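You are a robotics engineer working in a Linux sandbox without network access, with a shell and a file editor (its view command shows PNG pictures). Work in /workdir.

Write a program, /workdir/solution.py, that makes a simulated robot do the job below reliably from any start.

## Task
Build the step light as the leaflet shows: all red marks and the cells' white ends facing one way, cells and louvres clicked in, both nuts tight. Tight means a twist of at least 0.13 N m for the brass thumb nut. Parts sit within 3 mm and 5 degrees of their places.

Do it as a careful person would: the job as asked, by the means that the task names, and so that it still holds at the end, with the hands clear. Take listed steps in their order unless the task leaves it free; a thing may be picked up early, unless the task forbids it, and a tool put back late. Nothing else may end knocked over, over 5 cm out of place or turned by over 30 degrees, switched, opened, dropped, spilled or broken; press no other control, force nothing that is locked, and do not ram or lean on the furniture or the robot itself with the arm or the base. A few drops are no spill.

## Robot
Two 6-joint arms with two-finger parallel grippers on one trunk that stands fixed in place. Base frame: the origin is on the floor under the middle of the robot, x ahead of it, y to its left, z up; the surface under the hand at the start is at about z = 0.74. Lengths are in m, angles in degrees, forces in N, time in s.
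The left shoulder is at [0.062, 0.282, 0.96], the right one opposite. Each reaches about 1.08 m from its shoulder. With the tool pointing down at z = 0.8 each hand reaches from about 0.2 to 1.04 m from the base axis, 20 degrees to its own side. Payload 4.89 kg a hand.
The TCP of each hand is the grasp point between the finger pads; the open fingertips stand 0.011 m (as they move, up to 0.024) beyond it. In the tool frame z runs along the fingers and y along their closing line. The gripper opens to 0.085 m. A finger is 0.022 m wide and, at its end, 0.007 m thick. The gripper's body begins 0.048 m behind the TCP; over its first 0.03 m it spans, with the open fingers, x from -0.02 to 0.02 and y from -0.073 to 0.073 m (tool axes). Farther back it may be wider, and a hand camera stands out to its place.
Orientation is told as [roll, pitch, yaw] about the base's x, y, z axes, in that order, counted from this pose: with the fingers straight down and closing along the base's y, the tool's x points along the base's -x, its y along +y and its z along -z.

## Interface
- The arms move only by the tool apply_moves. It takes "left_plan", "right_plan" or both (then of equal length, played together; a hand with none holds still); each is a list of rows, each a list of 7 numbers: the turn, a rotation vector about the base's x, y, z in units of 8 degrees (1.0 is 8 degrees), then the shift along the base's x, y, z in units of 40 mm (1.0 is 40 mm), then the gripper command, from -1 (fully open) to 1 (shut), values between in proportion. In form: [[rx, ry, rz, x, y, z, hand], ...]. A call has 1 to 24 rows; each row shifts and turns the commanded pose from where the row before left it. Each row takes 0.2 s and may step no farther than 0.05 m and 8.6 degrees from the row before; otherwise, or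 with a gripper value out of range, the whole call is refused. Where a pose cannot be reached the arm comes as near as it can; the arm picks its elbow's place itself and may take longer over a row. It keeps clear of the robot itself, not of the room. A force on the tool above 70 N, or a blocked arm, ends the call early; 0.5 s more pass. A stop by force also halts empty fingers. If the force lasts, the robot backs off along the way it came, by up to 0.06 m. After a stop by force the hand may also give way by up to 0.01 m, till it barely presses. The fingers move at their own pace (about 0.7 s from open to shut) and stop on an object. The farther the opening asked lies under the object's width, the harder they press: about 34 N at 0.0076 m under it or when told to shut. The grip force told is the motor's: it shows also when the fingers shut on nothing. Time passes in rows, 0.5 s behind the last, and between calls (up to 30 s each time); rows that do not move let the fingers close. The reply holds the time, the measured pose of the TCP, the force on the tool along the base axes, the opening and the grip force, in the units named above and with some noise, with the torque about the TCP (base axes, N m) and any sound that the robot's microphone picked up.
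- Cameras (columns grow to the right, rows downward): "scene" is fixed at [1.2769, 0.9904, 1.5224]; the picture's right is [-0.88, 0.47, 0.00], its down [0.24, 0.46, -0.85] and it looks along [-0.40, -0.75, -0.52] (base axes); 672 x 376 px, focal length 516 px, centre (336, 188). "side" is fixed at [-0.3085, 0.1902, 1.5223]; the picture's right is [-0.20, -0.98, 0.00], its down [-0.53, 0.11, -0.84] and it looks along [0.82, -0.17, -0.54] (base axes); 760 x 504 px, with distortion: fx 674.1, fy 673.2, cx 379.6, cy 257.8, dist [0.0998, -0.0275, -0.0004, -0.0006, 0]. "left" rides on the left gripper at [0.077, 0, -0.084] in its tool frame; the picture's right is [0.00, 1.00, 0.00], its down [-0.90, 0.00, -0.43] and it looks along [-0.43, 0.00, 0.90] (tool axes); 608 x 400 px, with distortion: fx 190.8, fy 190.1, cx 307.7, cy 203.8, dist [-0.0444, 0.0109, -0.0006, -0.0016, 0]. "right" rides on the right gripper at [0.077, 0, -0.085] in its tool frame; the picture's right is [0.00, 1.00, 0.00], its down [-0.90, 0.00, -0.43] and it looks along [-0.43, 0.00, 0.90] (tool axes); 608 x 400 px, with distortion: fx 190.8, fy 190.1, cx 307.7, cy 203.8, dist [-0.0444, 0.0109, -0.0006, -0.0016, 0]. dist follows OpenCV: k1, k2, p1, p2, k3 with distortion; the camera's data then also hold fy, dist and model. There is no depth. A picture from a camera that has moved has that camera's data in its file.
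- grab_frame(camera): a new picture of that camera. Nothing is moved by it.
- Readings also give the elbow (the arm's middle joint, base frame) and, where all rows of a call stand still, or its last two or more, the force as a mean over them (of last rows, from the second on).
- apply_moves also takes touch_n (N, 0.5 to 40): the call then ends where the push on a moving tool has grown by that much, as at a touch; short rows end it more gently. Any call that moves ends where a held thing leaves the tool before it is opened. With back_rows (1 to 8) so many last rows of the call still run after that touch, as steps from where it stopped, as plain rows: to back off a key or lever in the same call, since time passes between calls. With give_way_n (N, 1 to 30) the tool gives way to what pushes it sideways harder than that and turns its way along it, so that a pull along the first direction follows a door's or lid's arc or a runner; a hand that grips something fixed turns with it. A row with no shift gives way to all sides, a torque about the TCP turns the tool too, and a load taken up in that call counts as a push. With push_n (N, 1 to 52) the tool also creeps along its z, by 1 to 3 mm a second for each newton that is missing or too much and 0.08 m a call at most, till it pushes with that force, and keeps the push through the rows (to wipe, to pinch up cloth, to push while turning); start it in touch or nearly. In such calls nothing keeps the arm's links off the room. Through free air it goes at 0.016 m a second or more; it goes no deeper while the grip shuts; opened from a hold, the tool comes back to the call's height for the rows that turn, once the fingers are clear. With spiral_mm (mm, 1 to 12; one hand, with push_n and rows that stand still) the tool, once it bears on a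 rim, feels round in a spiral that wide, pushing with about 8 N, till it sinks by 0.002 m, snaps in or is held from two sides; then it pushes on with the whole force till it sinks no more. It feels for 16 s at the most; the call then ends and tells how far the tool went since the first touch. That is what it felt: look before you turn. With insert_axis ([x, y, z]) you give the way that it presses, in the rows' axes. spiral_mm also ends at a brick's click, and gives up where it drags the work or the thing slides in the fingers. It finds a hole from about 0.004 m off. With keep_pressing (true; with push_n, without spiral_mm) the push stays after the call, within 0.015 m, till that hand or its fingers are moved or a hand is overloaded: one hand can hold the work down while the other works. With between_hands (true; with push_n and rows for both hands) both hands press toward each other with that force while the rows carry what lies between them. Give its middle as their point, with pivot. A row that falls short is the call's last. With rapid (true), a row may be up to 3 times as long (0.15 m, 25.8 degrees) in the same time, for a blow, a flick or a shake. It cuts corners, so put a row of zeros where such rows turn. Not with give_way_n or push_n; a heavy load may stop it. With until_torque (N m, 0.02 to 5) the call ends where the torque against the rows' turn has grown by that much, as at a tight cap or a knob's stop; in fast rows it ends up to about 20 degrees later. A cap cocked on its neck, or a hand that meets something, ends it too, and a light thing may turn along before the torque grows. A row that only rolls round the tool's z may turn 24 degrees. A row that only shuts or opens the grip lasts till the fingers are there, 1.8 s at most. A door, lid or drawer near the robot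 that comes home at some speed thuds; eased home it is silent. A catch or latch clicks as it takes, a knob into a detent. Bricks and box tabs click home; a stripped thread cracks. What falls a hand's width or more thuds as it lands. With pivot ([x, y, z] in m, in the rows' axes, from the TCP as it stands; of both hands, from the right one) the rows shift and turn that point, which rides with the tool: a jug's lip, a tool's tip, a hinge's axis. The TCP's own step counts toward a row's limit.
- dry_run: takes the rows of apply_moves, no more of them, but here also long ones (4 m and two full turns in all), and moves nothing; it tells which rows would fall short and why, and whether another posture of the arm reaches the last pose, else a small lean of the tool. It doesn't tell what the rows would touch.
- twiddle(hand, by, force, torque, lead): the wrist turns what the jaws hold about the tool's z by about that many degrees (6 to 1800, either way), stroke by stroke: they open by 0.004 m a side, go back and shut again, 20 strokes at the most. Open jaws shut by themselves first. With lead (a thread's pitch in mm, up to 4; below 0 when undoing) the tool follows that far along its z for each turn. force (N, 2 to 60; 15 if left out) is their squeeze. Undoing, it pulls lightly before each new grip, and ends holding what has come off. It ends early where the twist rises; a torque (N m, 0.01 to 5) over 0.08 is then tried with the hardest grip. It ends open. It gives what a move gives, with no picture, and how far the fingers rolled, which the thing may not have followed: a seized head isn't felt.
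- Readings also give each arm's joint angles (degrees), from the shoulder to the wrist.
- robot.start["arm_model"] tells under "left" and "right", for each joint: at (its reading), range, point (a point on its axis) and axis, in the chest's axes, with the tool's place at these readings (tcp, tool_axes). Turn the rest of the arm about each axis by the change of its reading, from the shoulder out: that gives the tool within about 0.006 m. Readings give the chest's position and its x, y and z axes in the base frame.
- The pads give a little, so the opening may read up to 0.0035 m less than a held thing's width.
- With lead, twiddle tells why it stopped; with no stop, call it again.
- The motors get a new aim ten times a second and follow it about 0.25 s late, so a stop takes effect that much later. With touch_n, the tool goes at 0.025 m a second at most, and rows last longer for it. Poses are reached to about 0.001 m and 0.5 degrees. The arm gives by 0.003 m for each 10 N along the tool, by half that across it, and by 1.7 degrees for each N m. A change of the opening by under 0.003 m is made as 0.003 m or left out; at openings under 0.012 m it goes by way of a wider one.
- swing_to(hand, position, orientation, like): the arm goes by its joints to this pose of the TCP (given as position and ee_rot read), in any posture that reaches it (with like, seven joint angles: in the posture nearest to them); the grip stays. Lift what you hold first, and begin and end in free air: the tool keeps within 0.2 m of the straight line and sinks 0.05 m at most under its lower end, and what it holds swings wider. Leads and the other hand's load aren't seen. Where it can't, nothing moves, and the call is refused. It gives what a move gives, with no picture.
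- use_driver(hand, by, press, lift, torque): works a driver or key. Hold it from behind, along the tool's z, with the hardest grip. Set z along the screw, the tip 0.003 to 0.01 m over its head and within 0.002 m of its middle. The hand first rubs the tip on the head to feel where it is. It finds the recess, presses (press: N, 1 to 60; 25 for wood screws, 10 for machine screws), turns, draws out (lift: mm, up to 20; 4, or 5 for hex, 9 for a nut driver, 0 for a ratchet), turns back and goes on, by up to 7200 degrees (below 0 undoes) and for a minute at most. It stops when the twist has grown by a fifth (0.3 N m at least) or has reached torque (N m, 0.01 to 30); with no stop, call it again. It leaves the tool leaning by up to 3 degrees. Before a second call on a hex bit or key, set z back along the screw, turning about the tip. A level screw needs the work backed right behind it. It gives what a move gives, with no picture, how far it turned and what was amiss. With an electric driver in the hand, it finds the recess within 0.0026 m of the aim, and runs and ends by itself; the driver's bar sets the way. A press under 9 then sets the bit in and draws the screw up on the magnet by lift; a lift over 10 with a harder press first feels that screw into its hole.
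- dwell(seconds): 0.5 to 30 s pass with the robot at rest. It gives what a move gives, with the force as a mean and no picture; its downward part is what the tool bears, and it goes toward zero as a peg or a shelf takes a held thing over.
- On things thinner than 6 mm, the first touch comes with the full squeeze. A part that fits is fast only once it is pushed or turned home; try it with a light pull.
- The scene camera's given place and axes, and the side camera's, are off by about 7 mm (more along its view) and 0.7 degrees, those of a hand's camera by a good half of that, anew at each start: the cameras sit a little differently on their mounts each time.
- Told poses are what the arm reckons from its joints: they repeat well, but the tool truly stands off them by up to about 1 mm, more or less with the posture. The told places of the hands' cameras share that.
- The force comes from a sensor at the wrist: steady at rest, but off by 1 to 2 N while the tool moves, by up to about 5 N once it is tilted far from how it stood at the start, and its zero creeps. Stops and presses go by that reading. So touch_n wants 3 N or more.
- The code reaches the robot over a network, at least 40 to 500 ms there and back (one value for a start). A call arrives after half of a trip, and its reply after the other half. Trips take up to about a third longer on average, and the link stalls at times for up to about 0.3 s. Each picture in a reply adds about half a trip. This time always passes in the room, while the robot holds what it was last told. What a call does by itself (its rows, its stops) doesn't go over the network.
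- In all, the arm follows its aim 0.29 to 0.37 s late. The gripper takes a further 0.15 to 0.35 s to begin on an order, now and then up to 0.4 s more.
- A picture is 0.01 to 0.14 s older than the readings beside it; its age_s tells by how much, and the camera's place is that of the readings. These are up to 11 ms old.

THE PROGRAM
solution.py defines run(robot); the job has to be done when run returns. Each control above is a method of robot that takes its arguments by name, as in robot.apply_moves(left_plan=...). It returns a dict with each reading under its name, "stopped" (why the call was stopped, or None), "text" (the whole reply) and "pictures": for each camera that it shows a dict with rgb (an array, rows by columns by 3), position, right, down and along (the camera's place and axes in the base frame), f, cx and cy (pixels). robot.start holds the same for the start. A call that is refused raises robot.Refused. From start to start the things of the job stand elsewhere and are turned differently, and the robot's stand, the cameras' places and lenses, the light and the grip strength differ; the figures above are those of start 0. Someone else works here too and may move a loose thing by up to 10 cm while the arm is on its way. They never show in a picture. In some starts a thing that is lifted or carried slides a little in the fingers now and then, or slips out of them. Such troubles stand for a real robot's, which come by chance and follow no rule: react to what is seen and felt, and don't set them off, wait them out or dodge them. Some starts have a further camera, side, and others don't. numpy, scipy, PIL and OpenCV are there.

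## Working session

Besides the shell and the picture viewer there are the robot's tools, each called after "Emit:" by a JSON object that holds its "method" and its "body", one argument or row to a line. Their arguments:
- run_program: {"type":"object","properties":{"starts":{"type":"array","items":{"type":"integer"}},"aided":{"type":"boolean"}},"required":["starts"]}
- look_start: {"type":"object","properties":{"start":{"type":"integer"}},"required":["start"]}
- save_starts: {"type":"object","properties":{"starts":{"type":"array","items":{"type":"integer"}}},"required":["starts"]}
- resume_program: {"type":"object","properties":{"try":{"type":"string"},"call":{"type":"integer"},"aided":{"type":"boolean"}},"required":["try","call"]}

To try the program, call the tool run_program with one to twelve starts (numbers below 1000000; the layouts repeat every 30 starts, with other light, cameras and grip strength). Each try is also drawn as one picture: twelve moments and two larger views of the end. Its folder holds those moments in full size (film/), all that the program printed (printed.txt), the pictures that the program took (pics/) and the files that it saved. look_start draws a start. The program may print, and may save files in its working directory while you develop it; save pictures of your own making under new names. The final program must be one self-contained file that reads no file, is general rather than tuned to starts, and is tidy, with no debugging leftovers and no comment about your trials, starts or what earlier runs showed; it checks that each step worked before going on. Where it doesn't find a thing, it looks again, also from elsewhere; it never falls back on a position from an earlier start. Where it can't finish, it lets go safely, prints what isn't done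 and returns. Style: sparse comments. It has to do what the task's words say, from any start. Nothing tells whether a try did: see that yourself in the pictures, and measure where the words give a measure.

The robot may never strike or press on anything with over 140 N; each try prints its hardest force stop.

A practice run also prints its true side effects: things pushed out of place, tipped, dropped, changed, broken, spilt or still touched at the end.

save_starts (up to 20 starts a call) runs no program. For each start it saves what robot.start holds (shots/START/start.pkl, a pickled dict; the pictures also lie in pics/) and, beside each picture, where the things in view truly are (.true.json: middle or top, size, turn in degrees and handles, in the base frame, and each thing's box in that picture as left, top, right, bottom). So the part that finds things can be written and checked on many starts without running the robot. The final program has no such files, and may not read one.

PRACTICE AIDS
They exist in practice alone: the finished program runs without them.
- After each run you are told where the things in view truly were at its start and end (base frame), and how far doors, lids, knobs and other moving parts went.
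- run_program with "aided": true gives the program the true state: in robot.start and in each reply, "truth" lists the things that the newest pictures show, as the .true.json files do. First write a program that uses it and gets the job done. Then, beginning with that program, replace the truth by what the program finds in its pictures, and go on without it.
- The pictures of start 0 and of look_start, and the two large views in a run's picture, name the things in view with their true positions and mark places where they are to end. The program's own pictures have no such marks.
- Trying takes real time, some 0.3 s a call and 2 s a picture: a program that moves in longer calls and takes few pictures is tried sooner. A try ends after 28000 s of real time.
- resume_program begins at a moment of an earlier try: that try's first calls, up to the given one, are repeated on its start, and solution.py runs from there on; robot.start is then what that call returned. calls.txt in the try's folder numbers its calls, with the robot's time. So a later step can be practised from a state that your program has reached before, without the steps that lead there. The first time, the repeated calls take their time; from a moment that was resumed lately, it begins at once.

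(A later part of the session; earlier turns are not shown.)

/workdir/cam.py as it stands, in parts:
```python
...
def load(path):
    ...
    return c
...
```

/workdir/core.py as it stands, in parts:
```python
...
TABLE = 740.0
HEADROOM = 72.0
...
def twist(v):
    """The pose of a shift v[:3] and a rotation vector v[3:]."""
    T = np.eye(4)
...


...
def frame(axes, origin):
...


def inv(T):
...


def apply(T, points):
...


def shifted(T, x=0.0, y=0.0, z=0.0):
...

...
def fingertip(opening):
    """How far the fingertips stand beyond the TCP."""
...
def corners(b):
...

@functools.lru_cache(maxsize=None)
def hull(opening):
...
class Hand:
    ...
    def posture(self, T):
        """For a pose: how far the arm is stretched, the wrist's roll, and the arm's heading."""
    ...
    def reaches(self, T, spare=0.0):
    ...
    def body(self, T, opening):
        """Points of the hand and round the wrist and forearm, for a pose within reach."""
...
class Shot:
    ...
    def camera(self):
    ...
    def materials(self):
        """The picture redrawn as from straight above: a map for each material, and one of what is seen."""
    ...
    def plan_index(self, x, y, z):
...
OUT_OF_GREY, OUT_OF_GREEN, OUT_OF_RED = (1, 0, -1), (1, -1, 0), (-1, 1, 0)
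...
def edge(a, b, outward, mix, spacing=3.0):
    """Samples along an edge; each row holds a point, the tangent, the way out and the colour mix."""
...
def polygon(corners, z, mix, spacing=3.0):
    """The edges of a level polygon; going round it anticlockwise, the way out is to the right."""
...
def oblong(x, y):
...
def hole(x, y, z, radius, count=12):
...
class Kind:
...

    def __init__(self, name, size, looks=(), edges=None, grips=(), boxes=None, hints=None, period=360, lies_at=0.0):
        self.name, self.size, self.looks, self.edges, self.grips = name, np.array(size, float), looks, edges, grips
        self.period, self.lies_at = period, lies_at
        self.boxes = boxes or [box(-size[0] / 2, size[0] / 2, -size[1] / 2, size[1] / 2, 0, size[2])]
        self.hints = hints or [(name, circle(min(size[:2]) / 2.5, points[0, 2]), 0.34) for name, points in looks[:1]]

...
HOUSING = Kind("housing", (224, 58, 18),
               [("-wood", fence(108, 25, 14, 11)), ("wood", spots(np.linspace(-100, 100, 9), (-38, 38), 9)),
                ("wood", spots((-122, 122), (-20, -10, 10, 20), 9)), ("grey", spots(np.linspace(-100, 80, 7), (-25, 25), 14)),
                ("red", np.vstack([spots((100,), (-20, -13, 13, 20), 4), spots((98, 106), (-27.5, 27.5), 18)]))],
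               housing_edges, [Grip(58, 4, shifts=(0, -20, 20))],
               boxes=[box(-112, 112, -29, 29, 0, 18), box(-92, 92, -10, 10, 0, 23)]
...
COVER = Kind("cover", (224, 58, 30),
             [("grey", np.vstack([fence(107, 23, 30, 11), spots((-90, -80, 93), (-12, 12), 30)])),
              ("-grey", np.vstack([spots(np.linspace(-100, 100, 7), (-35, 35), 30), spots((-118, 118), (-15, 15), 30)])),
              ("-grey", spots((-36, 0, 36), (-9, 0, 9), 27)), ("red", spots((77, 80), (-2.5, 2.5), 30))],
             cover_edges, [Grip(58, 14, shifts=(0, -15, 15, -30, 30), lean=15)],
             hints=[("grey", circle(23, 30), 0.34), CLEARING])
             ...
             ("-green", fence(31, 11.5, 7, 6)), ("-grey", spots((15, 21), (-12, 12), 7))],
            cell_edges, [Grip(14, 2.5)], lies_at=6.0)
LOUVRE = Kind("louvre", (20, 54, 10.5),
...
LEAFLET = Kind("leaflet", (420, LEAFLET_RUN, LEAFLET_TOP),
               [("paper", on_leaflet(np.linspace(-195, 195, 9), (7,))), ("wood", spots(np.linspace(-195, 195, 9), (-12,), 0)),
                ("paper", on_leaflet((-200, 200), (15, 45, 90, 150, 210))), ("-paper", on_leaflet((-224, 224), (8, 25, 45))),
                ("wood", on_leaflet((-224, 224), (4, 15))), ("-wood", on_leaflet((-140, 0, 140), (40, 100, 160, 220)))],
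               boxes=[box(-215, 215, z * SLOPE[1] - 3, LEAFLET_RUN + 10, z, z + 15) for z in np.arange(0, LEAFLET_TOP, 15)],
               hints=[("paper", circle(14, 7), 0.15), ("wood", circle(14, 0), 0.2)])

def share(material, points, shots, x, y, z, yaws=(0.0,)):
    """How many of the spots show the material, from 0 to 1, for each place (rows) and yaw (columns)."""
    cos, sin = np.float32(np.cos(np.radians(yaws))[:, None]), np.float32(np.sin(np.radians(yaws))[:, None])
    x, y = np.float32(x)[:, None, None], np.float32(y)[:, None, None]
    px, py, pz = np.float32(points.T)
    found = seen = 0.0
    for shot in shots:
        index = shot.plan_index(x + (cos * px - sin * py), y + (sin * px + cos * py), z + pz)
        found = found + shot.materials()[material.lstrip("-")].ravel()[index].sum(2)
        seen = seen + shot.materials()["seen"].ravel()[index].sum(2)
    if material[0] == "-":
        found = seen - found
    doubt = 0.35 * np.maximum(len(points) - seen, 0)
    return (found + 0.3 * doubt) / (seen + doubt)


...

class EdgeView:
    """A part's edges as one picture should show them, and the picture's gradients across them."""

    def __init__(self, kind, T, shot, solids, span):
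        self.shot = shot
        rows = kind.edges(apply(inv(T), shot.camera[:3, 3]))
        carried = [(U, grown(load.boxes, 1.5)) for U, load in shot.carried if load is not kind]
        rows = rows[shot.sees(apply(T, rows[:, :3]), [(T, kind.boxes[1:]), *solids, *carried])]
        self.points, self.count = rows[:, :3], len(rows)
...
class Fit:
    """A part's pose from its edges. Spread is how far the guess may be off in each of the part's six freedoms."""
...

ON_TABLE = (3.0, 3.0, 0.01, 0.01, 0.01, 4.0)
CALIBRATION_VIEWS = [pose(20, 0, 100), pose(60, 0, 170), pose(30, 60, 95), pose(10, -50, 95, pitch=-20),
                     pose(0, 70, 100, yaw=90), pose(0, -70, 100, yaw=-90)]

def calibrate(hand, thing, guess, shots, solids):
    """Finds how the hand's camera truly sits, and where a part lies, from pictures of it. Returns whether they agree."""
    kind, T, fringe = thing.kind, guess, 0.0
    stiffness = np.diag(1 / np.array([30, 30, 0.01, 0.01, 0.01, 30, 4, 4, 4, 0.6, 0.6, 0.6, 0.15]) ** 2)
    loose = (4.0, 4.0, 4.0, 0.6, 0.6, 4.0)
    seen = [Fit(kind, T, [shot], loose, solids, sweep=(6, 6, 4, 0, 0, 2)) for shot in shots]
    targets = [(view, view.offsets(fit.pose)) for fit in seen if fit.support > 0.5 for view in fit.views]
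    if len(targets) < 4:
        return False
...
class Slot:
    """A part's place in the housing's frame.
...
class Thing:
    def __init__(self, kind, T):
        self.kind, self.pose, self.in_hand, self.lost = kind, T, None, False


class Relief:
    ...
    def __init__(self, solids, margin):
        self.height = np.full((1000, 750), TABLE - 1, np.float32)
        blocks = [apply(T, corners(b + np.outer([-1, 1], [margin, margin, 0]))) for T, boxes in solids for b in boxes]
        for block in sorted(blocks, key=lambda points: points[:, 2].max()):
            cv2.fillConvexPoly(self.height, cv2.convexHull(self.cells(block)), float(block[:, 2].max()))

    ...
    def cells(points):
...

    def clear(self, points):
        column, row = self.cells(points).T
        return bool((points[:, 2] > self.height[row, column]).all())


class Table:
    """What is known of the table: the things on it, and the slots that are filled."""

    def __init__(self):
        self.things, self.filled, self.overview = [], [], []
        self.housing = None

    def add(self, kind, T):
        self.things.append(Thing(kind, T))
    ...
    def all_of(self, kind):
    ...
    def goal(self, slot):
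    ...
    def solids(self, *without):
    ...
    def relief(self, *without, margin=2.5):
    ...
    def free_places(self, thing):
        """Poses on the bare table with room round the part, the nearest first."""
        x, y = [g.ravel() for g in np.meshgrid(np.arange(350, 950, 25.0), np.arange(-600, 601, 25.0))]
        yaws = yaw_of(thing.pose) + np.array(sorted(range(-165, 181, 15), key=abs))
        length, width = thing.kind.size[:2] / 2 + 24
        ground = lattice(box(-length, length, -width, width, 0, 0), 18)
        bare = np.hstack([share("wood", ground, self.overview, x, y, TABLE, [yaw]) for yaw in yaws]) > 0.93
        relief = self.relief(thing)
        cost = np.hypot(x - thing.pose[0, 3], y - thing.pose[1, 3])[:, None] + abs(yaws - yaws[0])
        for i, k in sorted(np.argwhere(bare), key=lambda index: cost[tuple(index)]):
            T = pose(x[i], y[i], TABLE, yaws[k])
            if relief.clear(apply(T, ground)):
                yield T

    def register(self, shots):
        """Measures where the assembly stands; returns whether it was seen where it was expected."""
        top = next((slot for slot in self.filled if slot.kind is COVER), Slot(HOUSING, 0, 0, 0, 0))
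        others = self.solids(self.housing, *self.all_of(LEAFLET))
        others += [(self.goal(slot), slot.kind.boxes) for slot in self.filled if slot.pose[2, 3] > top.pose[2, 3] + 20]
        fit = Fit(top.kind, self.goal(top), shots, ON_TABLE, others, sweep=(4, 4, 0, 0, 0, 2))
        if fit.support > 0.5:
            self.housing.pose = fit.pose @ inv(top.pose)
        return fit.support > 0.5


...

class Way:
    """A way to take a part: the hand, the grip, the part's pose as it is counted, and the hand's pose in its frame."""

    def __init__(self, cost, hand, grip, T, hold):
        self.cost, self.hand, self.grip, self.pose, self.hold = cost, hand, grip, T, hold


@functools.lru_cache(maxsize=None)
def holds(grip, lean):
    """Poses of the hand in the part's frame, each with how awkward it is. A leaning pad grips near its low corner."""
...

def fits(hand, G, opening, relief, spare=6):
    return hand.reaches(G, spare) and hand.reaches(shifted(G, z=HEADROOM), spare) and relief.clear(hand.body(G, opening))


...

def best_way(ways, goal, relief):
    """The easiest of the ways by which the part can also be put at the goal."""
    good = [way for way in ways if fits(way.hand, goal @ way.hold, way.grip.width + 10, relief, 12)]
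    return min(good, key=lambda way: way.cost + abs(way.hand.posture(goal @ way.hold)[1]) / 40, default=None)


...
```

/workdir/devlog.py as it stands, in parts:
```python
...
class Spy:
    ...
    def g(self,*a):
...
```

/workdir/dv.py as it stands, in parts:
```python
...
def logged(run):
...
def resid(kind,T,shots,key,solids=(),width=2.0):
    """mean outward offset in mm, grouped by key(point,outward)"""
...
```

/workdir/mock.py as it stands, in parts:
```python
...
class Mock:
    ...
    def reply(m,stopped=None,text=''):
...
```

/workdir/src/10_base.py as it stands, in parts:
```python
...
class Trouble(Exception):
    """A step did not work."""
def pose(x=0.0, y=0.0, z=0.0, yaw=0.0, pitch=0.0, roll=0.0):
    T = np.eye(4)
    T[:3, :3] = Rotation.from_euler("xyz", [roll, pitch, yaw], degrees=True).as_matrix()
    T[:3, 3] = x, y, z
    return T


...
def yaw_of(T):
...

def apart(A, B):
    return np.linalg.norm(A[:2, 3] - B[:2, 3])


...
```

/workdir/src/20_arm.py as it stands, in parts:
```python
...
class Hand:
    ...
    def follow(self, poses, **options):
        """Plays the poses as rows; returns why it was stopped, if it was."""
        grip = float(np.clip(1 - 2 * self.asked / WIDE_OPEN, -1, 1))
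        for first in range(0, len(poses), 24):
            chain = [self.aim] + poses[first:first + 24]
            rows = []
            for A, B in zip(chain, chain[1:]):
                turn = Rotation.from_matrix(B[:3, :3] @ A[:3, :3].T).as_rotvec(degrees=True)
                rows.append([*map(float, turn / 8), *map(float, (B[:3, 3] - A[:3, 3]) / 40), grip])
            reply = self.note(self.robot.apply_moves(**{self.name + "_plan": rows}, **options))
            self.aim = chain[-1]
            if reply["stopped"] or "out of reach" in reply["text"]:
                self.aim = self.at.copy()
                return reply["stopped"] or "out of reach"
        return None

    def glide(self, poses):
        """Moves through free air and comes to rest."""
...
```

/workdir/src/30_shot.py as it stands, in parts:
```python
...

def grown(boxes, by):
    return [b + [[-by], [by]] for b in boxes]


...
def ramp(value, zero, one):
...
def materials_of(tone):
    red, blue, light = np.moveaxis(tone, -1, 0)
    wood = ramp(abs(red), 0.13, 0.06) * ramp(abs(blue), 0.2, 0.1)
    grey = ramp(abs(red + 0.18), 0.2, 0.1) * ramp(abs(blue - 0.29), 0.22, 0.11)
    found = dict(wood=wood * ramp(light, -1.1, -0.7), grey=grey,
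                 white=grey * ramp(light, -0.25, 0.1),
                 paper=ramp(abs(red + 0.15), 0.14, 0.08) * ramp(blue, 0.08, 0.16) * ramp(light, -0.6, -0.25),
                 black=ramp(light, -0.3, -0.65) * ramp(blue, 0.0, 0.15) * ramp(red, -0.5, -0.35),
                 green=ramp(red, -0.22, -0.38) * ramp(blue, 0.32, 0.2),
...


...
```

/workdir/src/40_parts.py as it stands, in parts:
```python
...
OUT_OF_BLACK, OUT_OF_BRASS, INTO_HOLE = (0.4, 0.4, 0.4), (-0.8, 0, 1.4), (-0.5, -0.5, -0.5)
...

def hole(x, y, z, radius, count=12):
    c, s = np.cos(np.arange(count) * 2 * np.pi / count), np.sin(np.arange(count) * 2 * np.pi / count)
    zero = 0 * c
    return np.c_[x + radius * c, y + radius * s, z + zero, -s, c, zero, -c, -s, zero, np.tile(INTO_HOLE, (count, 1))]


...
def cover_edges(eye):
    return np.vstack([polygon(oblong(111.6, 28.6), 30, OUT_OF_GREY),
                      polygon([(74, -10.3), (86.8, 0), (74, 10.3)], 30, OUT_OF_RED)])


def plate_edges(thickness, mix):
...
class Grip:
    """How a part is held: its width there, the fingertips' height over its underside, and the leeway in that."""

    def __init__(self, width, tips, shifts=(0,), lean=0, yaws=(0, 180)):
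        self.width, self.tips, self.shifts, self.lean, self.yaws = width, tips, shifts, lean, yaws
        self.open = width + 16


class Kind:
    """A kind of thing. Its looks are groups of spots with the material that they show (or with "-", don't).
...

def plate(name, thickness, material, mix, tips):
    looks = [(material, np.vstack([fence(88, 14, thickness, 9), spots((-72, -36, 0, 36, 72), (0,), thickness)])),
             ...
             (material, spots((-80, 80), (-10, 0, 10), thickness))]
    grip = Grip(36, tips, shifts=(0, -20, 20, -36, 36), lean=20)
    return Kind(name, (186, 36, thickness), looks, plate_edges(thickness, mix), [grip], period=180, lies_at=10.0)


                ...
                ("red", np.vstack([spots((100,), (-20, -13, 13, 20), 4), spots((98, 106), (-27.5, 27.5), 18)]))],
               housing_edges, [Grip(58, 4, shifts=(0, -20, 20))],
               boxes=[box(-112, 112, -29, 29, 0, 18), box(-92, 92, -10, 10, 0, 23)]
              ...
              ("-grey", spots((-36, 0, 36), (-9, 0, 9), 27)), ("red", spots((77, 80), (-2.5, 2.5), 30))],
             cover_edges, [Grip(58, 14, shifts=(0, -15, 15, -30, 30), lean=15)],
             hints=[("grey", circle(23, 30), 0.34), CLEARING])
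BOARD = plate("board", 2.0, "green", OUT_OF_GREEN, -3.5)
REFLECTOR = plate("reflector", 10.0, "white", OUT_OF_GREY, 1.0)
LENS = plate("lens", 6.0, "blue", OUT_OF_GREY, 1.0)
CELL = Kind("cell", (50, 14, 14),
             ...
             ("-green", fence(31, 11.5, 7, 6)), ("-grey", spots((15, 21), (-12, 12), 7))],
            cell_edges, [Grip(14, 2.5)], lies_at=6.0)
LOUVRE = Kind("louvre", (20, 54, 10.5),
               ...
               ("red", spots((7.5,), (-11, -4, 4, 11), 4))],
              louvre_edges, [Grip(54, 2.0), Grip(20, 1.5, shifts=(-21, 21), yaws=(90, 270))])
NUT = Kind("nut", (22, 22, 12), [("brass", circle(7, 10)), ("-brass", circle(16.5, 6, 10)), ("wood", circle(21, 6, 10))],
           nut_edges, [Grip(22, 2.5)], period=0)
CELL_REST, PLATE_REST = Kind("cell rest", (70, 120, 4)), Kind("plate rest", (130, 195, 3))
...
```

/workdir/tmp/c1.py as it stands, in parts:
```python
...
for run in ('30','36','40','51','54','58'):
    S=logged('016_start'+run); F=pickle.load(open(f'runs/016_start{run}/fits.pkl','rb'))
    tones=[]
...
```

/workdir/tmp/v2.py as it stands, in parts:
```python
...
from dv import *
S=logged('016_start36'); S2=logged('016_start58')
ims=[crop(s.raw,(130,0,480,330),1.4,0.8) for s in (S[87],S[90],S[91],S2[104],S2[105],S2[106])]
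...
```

View /workdir/tmp/a.png

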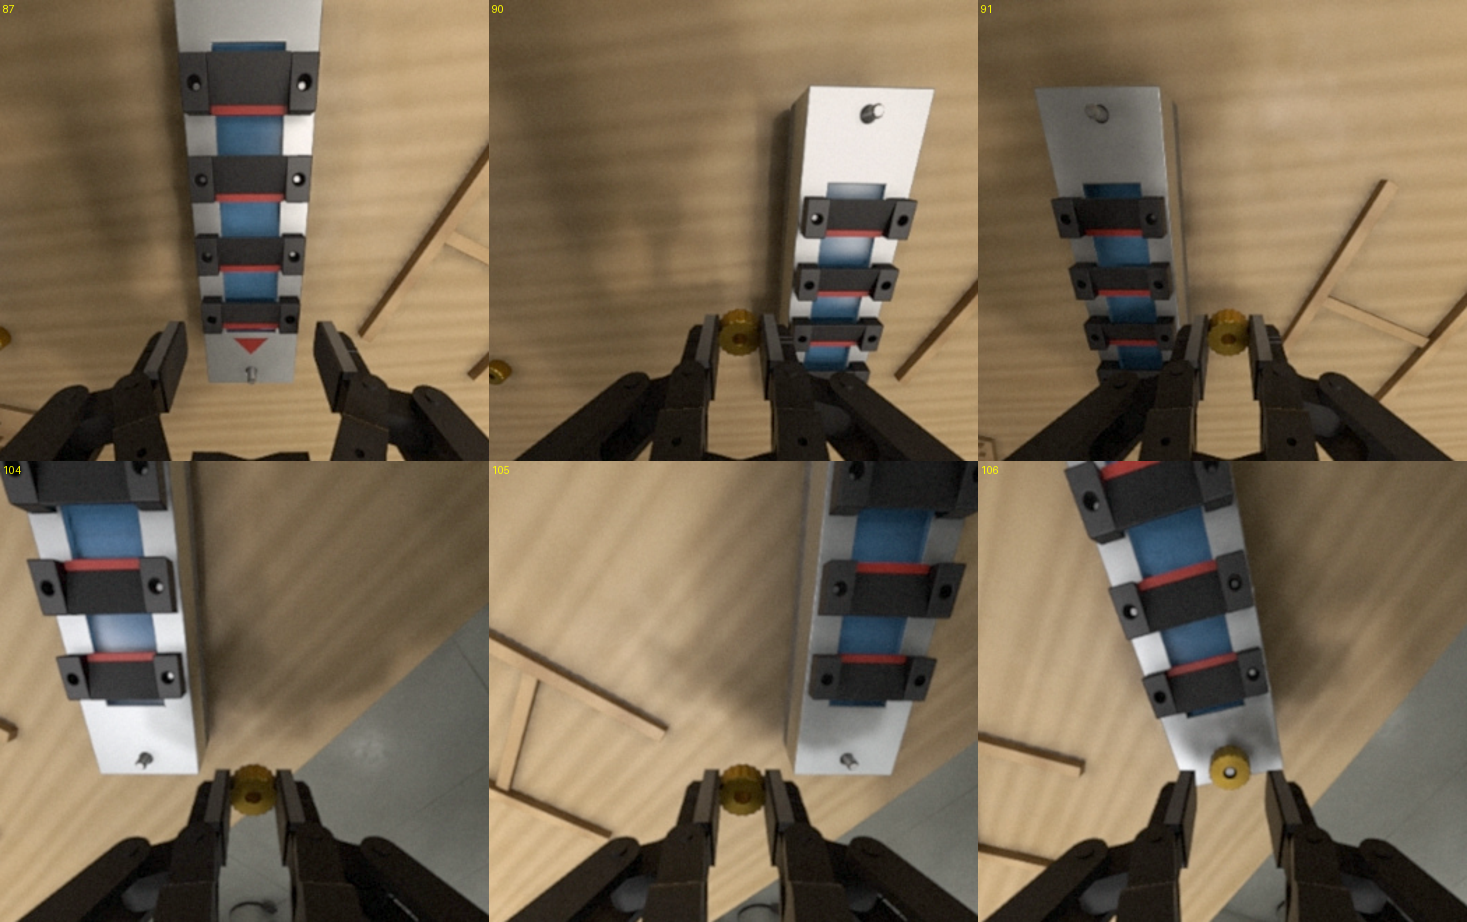

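```bash
cd /workdir; cat > tmp/c2.py <<'E'
import sys; sys.path.insert(0,'/workdir')
from dv import *
import copy
def edges(eye):
    rows=[polygon(oblong(111.6, 28.6), 30, OUT_OF_GREY)]
    for s in (-1,1):
        rows+=[edge((70*s,-14,30),(70*s,14,30),(-s,0,0),OUT_OF_GREY,1.5)]
        h=hole(101*s,0,30,3.7,16); h[:,9:]=OUT_OF_GREY; rows.append(h)
    return np.vstack(rows)
K=copy.copy(COVER); K.edges=edges
def key(r):
    if abs(abs(r[0])-70)<0.01 and abs(r[1])<15: return ('win%+d'%np.sign(r[0]),(np.sign(r[0]),0,0))
    if abs(abs(r[0])-101)<4 and abs(r[1])<4 and abs(r[6])>0.7: return ('hole%+d%+d'%(np.sign(r[0]),-np.sign(r[6])),(1,0,0))
    if abs(r[0])>111.5: return ('end%+d'%np.sign(r[0]),(np.sign(r[0]),0,0))
for run in ('36','40','51','54','58'):
    S=logged('016_start'+run); F=pickle.load(open(f'runs/016_start{run}/fits.pkl','rb'))
    n=0
    for i,f in enumerate(F):
        if f['kind']=='cover' and f['spread'][0]==3 and f['spread'][1]==0.5:
            n+=1
            if n>2: break
            s=S[f['shots'][0]]; s.carried=[]
            print(run,i,np.round(apply(inv(f['pose']),s.camera[:3,3])),resid(K,f['pose'],[s],key))
    for i,f in enumerate(F):
        if f['kind']=='cover' and len(f['shots'])==2 and f['pose'][2,3]<741 and f['sweep'] is None:
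            s=S[f['shots'][1]]
            print(run,'table',np.round(apply(inv(f['pose']),s.camera[:3,3])),resid(K,f['pose'],[s],key)); break
E
python3 tmp/c2.py; cat t7.py | head -40
```

```text
36 66 [-79.  -0. 127.] {'end-1': (0.0, 0.16, 1.0, 19), 'hole-1+1': (0.24, 0.21, 1.0, 5), 'hole-1-1': (0.01, 0.16, 1.0, 5), 'win-1': (0.37, 0.05, 1.0, 18)}
36 67 [-79.  -0. 127.] {'end-1': (-0.03, 0.06, 1.0, 19), 'hole-1+1': (0.17, 0.13, 1.0, 5), 'hole-1-1': (-0.06, 0.13, 1.0, 5), 'win-1': (0.39, 0.04, 1.0, 18)}
36 table [-79.   0. 151.] {'end-1': (-0.08, 0.11, 1.0, 19), 'hole-1+1': (0.17, 0.04, 0.5, 5), 'hole-1-1': (-0.24, 0.16, 0.7, 5), 'win-1': (0.33, 0.19, 0.3, 18)}
40 55 [ 79.  -4. 121.] {'end+1': (-0.06, 0.13, 1.0, 19), 'hole+1+1': (-0.33, 0.08, 1.0, 5), 'hole+1-1': (-0.2, 0.08, 0.9, 5), 'win+1': (0.23, 0.27, 1.0, 18)}
40 56 [ 79.  -4. 121.] {'end+1': (0.05, 0.13, 0.9, 19), 'hole+1+1': (-0.32, 0.2, 1.0, 5), 'hole+1-1': (-0.17, 0.06, 0.9, 5), 'win+1': (0.44, 0.2, 1.0, 18)}
40 table [ 78.  -4. 145.] {'end+1': (0.14, 0.09, 1.0, 19), 'hole+1+1': (-0.06, 0.19, 0.4, 5), 'hole+1-1': (-1.32, 0.58, 0.0, 5), 'win+1': (0.15, 0.47, 0.4, 18), 'win-1': (-0.36, 0.37, 0.7, 18)}
51 53 [-72.  -2. 112.] {'hole-1+1': (0.21, 0.09, 1.0, 5), 'hole-1-1': (0.2, 0.11, 1.0, 5), 'win-1': (0.03, 0.16, 1.0, 18)}
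51 54 [-72.  -2. 112.] {'hole-1+1': (0.13, 0.08, 1.0, 5), 'hole-1-1': (0.34, 0.14, 1.0, 5), 'win-1': (-0.0, 0.17, 1.0, 18)}
51 table [140.   2.  84.] {'end+1': (0.01, 0.08, 0.8, 19), 'hole+1+1': (1.09, 1.01, 0.0, 5), 'hole+1-1': (-0.05, 0.37, 0.0, 5), 'win+1': (-0.03, 0.26, 0.9, 18)}
54 53 [ 75.  -0. 120.] {'end+1': (-0.01, 0.1, 1.0, 19), 'hole+1+1': (-0.42, 0.33, 0.9, 5), 'hole+1-1': (0.05, 0.12, 1.0, 5), 'win+1': (-0.28, 0.27, 1.0, 18)}
54 54 [ 75.  -0. 120.] {'end+1': (-0.0, 0.06, 0.9, 19), 'hole+1+1': (-0.47, 0.11, 0.8, 5), 'hole+1-1': (-0.04, 0.13, 1.0, 5), 'win+1': (-0.35, 0.38, 1.0, 18)}
54 table [ 75.  -1. 144.] {'end+1': (0.27, 0.17, 0.6, 19), 'hole+1+1': (-0.72, 0.46, 0.1, 5), 'hole+1-1': (1.39, 1.76, 0.0, 5), 'win+1': (-0.08, 0.49, 0.2, 18)}
58 74 [ 72.   2. 114.] {'hole+1+1': (-0.66, 0.16, 0.7, 5), 'hole+1-1': (-0.25, 0.1, 1.0, 5), 'win+1': (0.0, 0.12, 0.8, 18)}
58 75 [ 72.   2. 114.] {'hole+1+1': (-0.47, 0.19, 0.7, 5), 'hole+1-1': (-0.43, 0.11, 1.0, 5), 'win+1': (-0.0, 0.08, 1.0, 18)}
58 table [ 73.   2. 139.] {'end+1': (0.21, 0.08, 1.0, 19), 'hole+1+1': (-0.52, 0.17, 0.1, 5), 'hole+1-1': (0.78, 1.28, 0.0, 5), 'win+1': (0.33, 0.43, 0.1, 18), 'win-1': (-1.06, 0.93, 0.2, 18)}
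from dv import *
import sys,os
for d in sorted(glob.glob(f'runs/{sys.argv[1]}_start*')):
    s=int(d.split('start')[1]); TR=truth(s)
    tr=open(d+'/trace.txt').read()
    if not os.path.exists(d+'/things.pkl'): print(s,'FAIL',tr[-400:]); continue
    out={}
    for k,T in pickle.load(open(d+'/things.pkl','rb')):
        k2={'plate rest':'parts rest'}.get(k,k)
        c=[(apart(T,U),U) for n,U in TR if n==k2]
        if not c: continue
        e,U=min(c,key=lambda a:a[0]); p=KINDS[k].period if k in KINDS else 180
        a=abs(wrap((yaw_of(T)-yaw_of(U))*360/max(p,1)))*p/360
        out[k]=np.maximum(out.get(k,0),[e,a])
    print(s,' '.join(f'{k[:4]} {v[0]:.1f}/{v[1]:.0f}' for k,v in out.items()),[l.split()[2] for l in tr.split('\n') if 'tuned' in l],tr.count('frame'))
```

```bash
cd /workdir; cp -r src tmp/src_016; python3 - <<'E'
import re
def sub(f,a,b,n=1):
    s=open(f).read(); assert s.count(a)>=1,(f,a); assert n!=1 or s.count(a)==1,(f,a,s.count(a)); open(f,'w').write(s.replace(a,b))
# base
sub('src/10_base.py','''    T = np.eye(4)
    T[:3, :3] = Rotation.from_rotvec(v[3:], degrees=True).as_matrix()
    T[:3, 3] = v[:3]
    return T
''','''    T = np.tile(np.eye(4), v.shape[:-1] + (1, 1))
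    T[..., :3, :3] = Rotation.from_rotvec(v[..., 3:], degrees=True).as_matrix()
    T[..., :3, 3] = v[..., :3]
    return T
''')
sub('src/10_base.py','''def apart(A, B):''','''def levelled(T, z):
    return pose(*T[:2, 3], z, yaw_of(T))


def apart(A, B):''')
# arm
sub('src/20_arm.py','''                self.aim = self.at.copy()
                return reply["stopped"] or "out of reach"
''','''                self.aim = self.at.copy()
                if self.load and "left the tool" in reply["text"]:
                    raise Trouble(f"the {self.load.kind.name} has slipped out of the fingers")
                return reply["stopped"] or "out of reach"
''')
# shot
sub('src/30_shot.py','black=ramp(light, -0.3, -0.65) * ramp(blue, 0.0, 0.15)','black=ramp(light, 0.1, -0.35) * ramp(blue, 0.03, 0.17)')
sub('src/30_shot.py','''def grown(boxes, by):
    return [b + [[-by], [by]] for b in boxes]''','''def grown(boxes, by):
    return [b + np.outer([-1, 1], by) for b in boxes]''')
# parts
sub('src/40_parts.py','''def hole(x, y, z, radius, count=12):''','''def hole(x, y, z, radius, mix=INTO_HOLE, count=12):''')
sub('src/40_parts.py','np.tile(INTO_HOLE, (count, 1))','np.tile(mix, (count, 1))')
sub('src/40_parts.py','''    return np.vstack([polygon(oblong(111.6, 28.6), 30, OUT_OF_GREY),
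''','''    s = np.sign(eye[0])
    return np.vstack([polygon(oblong(111.6, 28.6), 30, OUT_OF_GREY), hole(100.9 * s, 0, 30, 3.7, OUT_OF_GREY),
                      edge((70 * s, -14, 30), (70 * s, 14, 30), (-s, 0, 0), OUT_OF_GREY),
''')
sub('src/40_parts.py','''    """How a part is held: its width there, the fingertips' height over its underside, and the leeway in that."""

    def __init__(self, width, tips, shifts=(0,), lean=0, yaws=(0, 180)):
        self.width, self.tips, self.shifts, self.lean, self.yaws = width, tips, shifts, lean, yaws
        self.open = width + 16
''','''    """How a part is held: its width there, the fingertips' height over its underside, and how much higher will do."""

    def __init__(self, width, tips, leeway, shifts=(0,), lean=0, yaws=(0, 180)):
        self.width, self.tips, self.leeway, self.shifts, self.lean, self.yaws = width, tips, leeway, shifts, lean, yaws
''')
sub('src/40_parts.py','def plate(name, thickness, material, mix, tips):','def plate(name, thickness, material, mix, tips, leeway):')
sub('src/40_parts.py','''    grip = Grip(36, tips, shifts=(0, -20, 20, -36, 36), lean=20)
    return Kind(name, (186, 36, thickness), looks, plate_edges(thickness, mix), [grip], period=180, lies_at=10.0)''','''    grips = [Grip(36, tips, leeway, shifts=(0, -20, 20, -36, 36), lean=20), Grip(36, tips, leeway, shifts=(-58, 58))]
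    return Kind(name, (186, 36, thickness), looks, plate_edges(thickness, mix), grips, period=180, lies_at=10.0)''')
sub('src/40_parts.py','Grip(58, 4, shifts','Grip(58, 4, 5, shifts')
sub('src/40_parts.py','Grip(58, 14, shifts','Grip(58, 14, 7, shifts')
sub('src/40_parts.py','OUT_OF_GREEN, -3.5)','OUT_OF_GREEN, -3.5, 5.2)')
sub('src/40_parts.py','"white", OUT_OF_GREY, 1.0)','"white", OUT_OF_GREY, 1.0, 5)')
sub('src/40_parts.py','"blue", OUT_OF_GREY, 1.0)','"blue", OUT_OF_GREY, 1.0, 2.5)')
sub('src/40_parts.py','[Grip(14, 2.5)]','[Grip(14, 2.5, 3), Grip(49, 2.5, 4, shifts=(0, -7, 7), yaws=(90, 270))]')
sub('src/40_parts.py','[Grip(54, 2.0), Grip(20, 1.5, shifts','[Grip(54, 2.0, 4), Grip(20, 1.5, 5, shifts')
sub('src/40_parts.py','[Grip(22, 2.5)]','[Grip(22, 2.5, 4)]')
E
grep -n "grip.open\|\.open\b" src/*.py mock.py devlog.py; cat mock.py | head -60; python3 - <<'E'
import json,glob,collections,numpy as np
H=collections.defaultdict(list)
for s in range(30):
    T={}
    for f in glob.glob(f'/workdir/shots/{s}/pics/*.true.json'):
        for t in json.load(open(f))['things']: T[t['name'],tuple(t['centre'])]=t
    job=[t for t in T.values() if t['name'].split()[-1] in ('housing','board','reflector','lens','cover','cell','nut','louvre')]
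    for t in T.values():
        if t not in job: H[t['name']].append((round(t['foot_top_z'][1]*1e3-740),round(1e3*min(np.hypot(*(np.array(t['centre'][:2])-j['centre'][:2])) for j in job))))
for k,v in H.items(): v=np.array(v); print(k,len(v),'top',v[:,0].max(),'min dist',v[:,1].min())
E
```

```text
src/70_plan.py:33:        if fits(hand, G, grip.open, relief):
src/80_job.py:148:        hand.asked, hand.grip = grip.open, grip
src/80_job.py:167:            hand.set_fingers(grip.open)
"""Kinematic mock with perfect perception: exercises planner and job logic."""
import sys,types,time,pickle,glob,traceback
import dv,core
from core import *
from dv import truth,KINDS,brief
real=dict(search=core.search,Fit=core.Fit,shows=core.shows,sight=core.Table.sightings)
def overview(s):
    if 1<=s<=12: return dv.survey_shots(s)
    g=glob.glob(f'runs/*_start{s}/fits.pkl')
    return dv.logged(g[0].split('/')[1])[:6] if g else None
class Mock:
    class Refused(Exception): pass
    def __init__(m,s):
        m.start=pickle.load(open(f'shots/{s}/start.pkl','rb'))
        m.things=[types.SimpleNamespace(kind=KINDS[k],pose=shifted(T,z=1 if k=='cell' else 0),done=False) for k,T in truth(s) if k in KINDS and k!='leaflet']
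        m.H={n:Hand(m,n) for n in('left','right')}; m.at={n:h.aim.copy() for n,h in m.H.items()}; m.w={n:85.3 for n in m.H}; m.held={n:None for n in m.H}
        m.calls=m.rows=m.pics=0; m.time=0
    def reply(m,stopped=None,text=''):
        r=dict(stopped=stopped,text=text)
        for n,T in m.at.items():
            r[n+'_position']=T[:3,3]/1000; r[n+'_ee_rot']=Rotation.from_matrix(T[:3,:3]).as_euler('xyz',degrees=True); r[n+'_gripper_width']=m.w[n]/1000
        return r
    def support(m,t,P):
        B=[x for x in m.things if x.kind is HOUSING][0]
        for sl in SLOTS:
            if sl.kind is t.kind and apart(B.pose@sl.pose,P)<1.2: return TABLE+sl.pose[2,3]+(5.5 if t.kind is NUT else 0),sl
        return TABLE,None
    def apply_moves(m,left_plan=None,right_plan=None,touch_n=None):
        n='left' if left_plan else 'right'; rows=left_plan or right_plan; m.calls+=1; m.time+=1; text=''
        assert len(rows)<=24
        for r in rows:
            r=np.array(r); m.time+=max(.2,np.linalg.norm(r[3:6])*40/25 if touch_n else 0)
            assert np.linalg.norm(r[:3])*8<=8.6 and np.linalg.norm(r[3:6])*40<=50,r
            T=m.at[n].copy(); T[:3,:3]=Rotation.from_rotvec(r[:3]*8,degrees=True).as_matrix()@T[:3,:3]; T[:3,3]+=r[3:6]*40
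            st,roll,_=m.H[n].posture(T)
            if st>816.5 or abs(roll)>175: print('   UNREACHABLE',st,roll); return m.reply(None,'out of reach')
            ask=85.3*(1-r[6])/2
            if m.held[n] and ask>m.w[n]+1: m.held[n]=None
            if not m.held[n]:
                tip=apply(T,[0,0,-22])
                for t in m.things:
                    q=apply(inv(t.pose),tip)
                    for k,g in enumerate(t.kind.grips):
                        if ask<g.width<m.w[n]-3 and abs(q[k])<45 and abs(q[1-k])<(9 if t.kind is NUT else 4) and -6<q[2]<t.kind.size[2]+6 and not t.done: m.held[n]=(t,inv(T)@t.pose); m.w[n]=g.width
                if not m.held[n]: m.w[n]=ask
            if m.held[n]:
                t,rel=m.held[n]; P=T@rel; z,sl=m.support(t,P)
                if P[2,3]<z-.01 and touch_n:
                    T[2,3]+=z-P[2,3]; m.at[n]=T; t.pose=T@rel
                    if sl and sl.kind is not NUT: t.done=True
                    return m.reply('touch','heard: snap' if sl and sl.clicks else '')
                t.pose=P
            elif ask<1:
                tip=apply(T,corners(box(-11,11,-7,7,-24,-24))); low=tip[tip[:,2]<tip[:,2].min()+1.5].mean(0); low[2]=tip[:,2].min()
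                for t in m.things:
                    q=apply(inv(t.pose),low)
                    if (abs(q[:2])<t.kind.size[:2]/2+3).all() and q[2]<t.kind.size[2]:
                        if touch_n: T[2,3]+=t.kind.size[2]-q[2]; m.at[n]=T; return m.reply('touch')
                        t.pose=shifted(t.pose,*(T-m.at[n])[:2,3])
            m.at[n]=T
cell rest 30 top 12 min dist 0
parts rest 11 top 10 min dist 0
step light leaflet 7 top 265 min dist 163
```

```bash
cd /workdir; cat > ed.py <<'E'
def sub(f,a,b,n=1):
    f=f if '/' in f or f.endswith('.py') else __import__('glob').glob(f'/workdir/src/{f}*')[0]
    s=open(f).read(); assert s.count(a)>=1,(f,a); assert n!=1 or s.count(a)==1,(f,a,s.count(a)); open(f,'w').write(s.replace(a,b))
def between(f,a,b,new):
    """replace from marker a up to (not including) marker b"""
    f=f if '/' in f or f.endswith('.py') else __import__('glob').glob(f'/workdir/src/{f}*')[0]
    s=open(f).read(); i=s.index(a); j=s.index(b,i+1) if b else len(s); open(f,'w').write(s[:i]+new+s[j:])
E
python3 - <<'E'
from ed import *
between('50','def share(','class EdgeView','''def share(material, points, shots, poses):
    """How many of the spots show the material, from 0 to 1, for each of the poses."""
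    x, y, z = np.moveaxis(np.float32(poses[..., :3, :]) @ np.float32(np.c_[points, np.ones(len(points))].T), -2, 0)
    found = seen = 0.0
    for shot in shots:
        index = shot.plan_index(x, y, z)
        found = found + shot.materials()[material.lstrip("-")].ravel()[index].sum(-1)
        seen = seen + shot.materials()["seen"].ravel()[index].sum(-1)
    if material[0] == "-":
        found = seen - found
    doubt = 0.35 * np.maximum(len(points) - seen, 0)
    return (found + 0.3 * doubt) / (seen + doubt)


def placings(x, y, z, yaws):
    """Level poses for each place (rows) and yaw (columns)."""
    poses = np.tile(np.float32(twist(np.outer(yaws, [0, 0, 0, 0, 0, 1]))), (len(x), 1, 1, 1))
    poses[..., 0, 3], poses[..., 1, 3], poses[..., 2, 3] = x[:, None], y[:, None], z
    return poses


def likeness(kind, shots, poses, clutter=0.0):
    """How well the pictures fit the part in each pose. With clutter, what lies round it counts for less."""
    score = 1.0
    for k, (material, points) in enumerate(kind.looks):
        floor = clutter if k and (material == "wood" or material[0] == "-") else 0.0
        score = score * (floor + (1 - floor) * share(material, points, shots, poses)) ** (0.5 if material == "red" else 1)
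    return score ** (3 / len(kind.looks))


def search(kind, shots, centre, radius, z, most=1, least=0.3, clutter=0.0):
    """The likeliest level poses of the kind within the radius, as (likeness, pose), the best first."""
    step = max(2.0, min(kind.size[:2].min() / 6, 12))
    x, y = [g.ravel() + c for g, c in zip(np.meshgrid(*[np.arange(-radius, radius + 1, step)] * 2), centre)]
    keep = np.hypot(x - centre[0], y - centre[1]) <= radius
    for material, points, enough in kind.hints:
        keep[keep] = share(material, points, shots, placings(x[keep], y[keep], z, [0]))[:, 0] > enough
    x, y = x[keep], y[keep]
    turn = min(12.0, np.degrees(2.5 * step / kind.size[:2].max()))
    yaws = np.arange(0, max(kind.period, 1), turn)
    if not len(x):
        return []
    scores = np.vstack([likeness(kind, shots, placings(x[k:k + 400], y[k:k + 400], z, yaws), clutter) for k in range(0, len(x), 400)])
    best, found = scores.max(1), []
    for _ in range(most + 2):
        i = best.argmax()
        if best[i] < 0.5 * least:
            break
        fx, fy = [g.ravel() + c for g, c in zip(np.meshgrid(*[np.linspace(-step, step, 7)] * 2), (x[i], y[i]))]
        fine_yaws = yaws[scores[i].argmax()] + (np.linspace(-turn, turn, 9) if kind.period else np.zeros(1))
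        fine = likeness(kind, shots, placings(fx, fy, z, fine_yaws), clutter)
        weight = np.maximum(fine - 0.93 * fine.max(), 1e-12)
        weight /= weight.sum()
        if fine.max() >= least:
            found.append((fine.max(), pose(weight.sum(1) @ fx, weight.sum(1) @ fy, z, weight.sum(0) @ fine_yaws)))
        best[np.hypot(x - x[i], y - y[i]) < max(kind.size[:2].min(), kind.size[:2].max() / 2)] = 0
    return sorted(found, key=lambda f: -f[0])[:most]


def settle(kind, shots, T):
    """The likeliest pose near a guess, at any height and slant, as (likeness, pose)."""
    middle, random = pose(z=kind.size[2] / 2), np.random.default_rng(0)
    mean, spread = np.zeros(6), np.diag(np.square([6, 6, 6, 0.01 if kind.rolls else 12, 12, 8]))
    for _ in range(14):
        tries = random.multivariate_normal(mean, spread, 600)
        poses = T @ middle @ twist(tries) @ inv(middle)
        scores = likeness(kind, shots, poses, 0.5) * poses[:, 2, 2] * (poses[:, 2, 3] > TABLE - 2)
        best = tries[scores.argsort()[-70:]]
        mean, spread = best.mean(0), 0.4 * spread + 0.6 * np.cov(best.T)
    return np.sort(scores)[-70], T @ middle @ twist(mean) @ inv(middle)


def search_askew(kind, shots, centre, radius):
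    """Where pictures from different sides show the kind, however it has fallen, as (likeness, pose), the best first."""
    rough = [f for z in range(0, 55, 6) for f in search(kind, shots, centre, radius, TABLE + z, 5, 0.15, 0.5)]
    found = []
    for _, T in sorted(rough, key=lambda f: -f[0]):
        if len(found) < 8 and all(apart(T, U) > 16 for _, U in found):
            found.append(settle(kind, shots, T))
    return sorted(found, key=lambda f: -f[0])


''')
sub('40','period=360, lies_at=0.0):','period=360, lies_at=0.0, rolls=False):')
sub('40','self.period, self.lies_at = period, lies_at','self.period, self.lies_at, self.rolls = period, lies_at, rolls')
sub('40','lies_at=6.0)','lies_at=6.0, rolls=True)')
sub('50','''ON_TABLE = (3.0, 3.0, 0.01, 0.01, 0.01, 4.0)
''','''ON_TABLE = (3.0, 3.0, 0.01, 0.01, 0.01, 4.0)
''')
sub('50','''def calibrate(hand''','''def fit_askew(kind, guess, shots, solids):
    """Fits a part in all its freedoms, and lays it level where it nearly is."""
    spread = (3.0, 3.0, 3.0, 0.01 if kind.rolls else 5.0, 5.0, 4.0)
    fit = Fit(kind, guess, shots, spread, solids, sweep=(2, 2, 3, 0, 0, 2))
    heights = apply(fit.pose, corners(kind.boxes[0])[::2])[:, 2]
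    if np.ptp(heights) > 2.0:
        return fit
    z = next((z for z in (TABLE, TABLE + kind.lies_at) if heights.mean() < z + 1.2 and abs(heights.mean() - z) < 2.5), heights.mean())
    return Fit(kind, levelled(fit.pose, z), shots, ON_TABLE, solids)


def calibrate(hand''')
# table
sub('60','self.kind, self.pose, self.in_hand, self.lost = kind, T, None, False','self.kind, self.pose, self.in_hand = kind, T, None\n        self.lost = self.shaken = False')
between('60','    def clear(self','class Table','''    def depth(self, points):
        """How deep the deepest of the points lies in a solid."""
        column, row = self.cells(points).T
        return (self.height[row, column] - points[:, 2]).max()

    def clear(self, points):
        return self.depth(points) < 0


''')
sub('60','blocks = [apply(T, corners(b + np.outer([-1, 1], [margin, margin, 0]))) for T, boxes in solids for b in boxes]','blocks = [apply(T, corners(b)) for T, boxes in solids for b in grown(boxes, (margin, margin, 0))]')
sub('60','share("wood", ground, self.overview, x, y, TABLE, [yaw])','share("wood", ground, self.overview, placings(x, y, TABLE, [yaw]))')
between('60','    def register(',None,'''    def top(self):
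        """The part by which the assembly is seen, as a slot."""
        return next((slot for slot in self.filled if slot.kind is COVER), Slot(HOUSING, 0, 0, 0, 0))

    def register(self, shots):
        """Measures where the assembly stands; returns how far off its ends may be, if it was seen where expected."""
        top = self.top()
        others = self.solids(self.housing, *self.all_of(LEAFLET))
        others += [(self.goal(slot), grown(slot.kind.boxes, (2, 2, 0))) for slot in self.filled if slot.pose[2, 3] > top.pose[2, 3] + 20]
        fit = Fit(top.kind, self.goal(top), shots, ON_TABLE, others, sweep=(4, 4, 0, 0, 0, 2))
        if fit.support < 0.5:
            return np.inf
        doubt = np.linalg.norm(fit.error[[0, 1, 5]] * [1, 1, np.radians(100)])
        if doubt < 0.8:
            self.housing.pose = fit.pose @ inv(top.pose)
        return doubt
''')
# plan
between('70','class Way','@functools','''class Way:
    """A way to take a part: hand, grip and opening, the part's pose as it is counted, and the hand's pose in its frame."""

    def __init__(self, cost, hand, grip, opening, T, hold):
        self.cost, self.hand, self.grip, self.opening, self.pose, self.hold = cost, hand, grip, opening, T, hold


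''')
between('70','def fits(','def best_way','''def within_reach(hand, G, spare=6):
    return hand.reaches(G, spare) and hand.reaches(shifted(G, z=HEADROOM), spare)


def fits(hand, G, opening, relief, spare=6):
    return within_reach(hand, G, spare) and relief.clear(hand.body(G, opening))


def ways_to_take(hands, grip, poses, lean, relief):
    found = []
    for hand, (cost, hold), U in itertools.product(hands, holds(grip, lean), poses):
        G = U @ hold
        for opening in (grip.width + 16, grip.width + 7) if within_reach(hand, G) else ():
            lift = max(0, relief.depth(hand.body(G, opening)) + fingertip(grip.width) - fingertip(opening) + 1.2)
            if lift < grip.leeway:
                stretch, roll, _ = hand.posture(G)
                away = apart(hand.aim, hand.home) < 20
                cost += abs(roll) / 40 + max(0, stretch - 770) / 15 + 4 * away + 2 * lift + grip.width + 16 - opening
                found.append(Way(cost, hand, grip, opening, U, inv(U) @ shifted(G, z=lift)))
                break
    return found


''')
E
```

```text
(no output)
```

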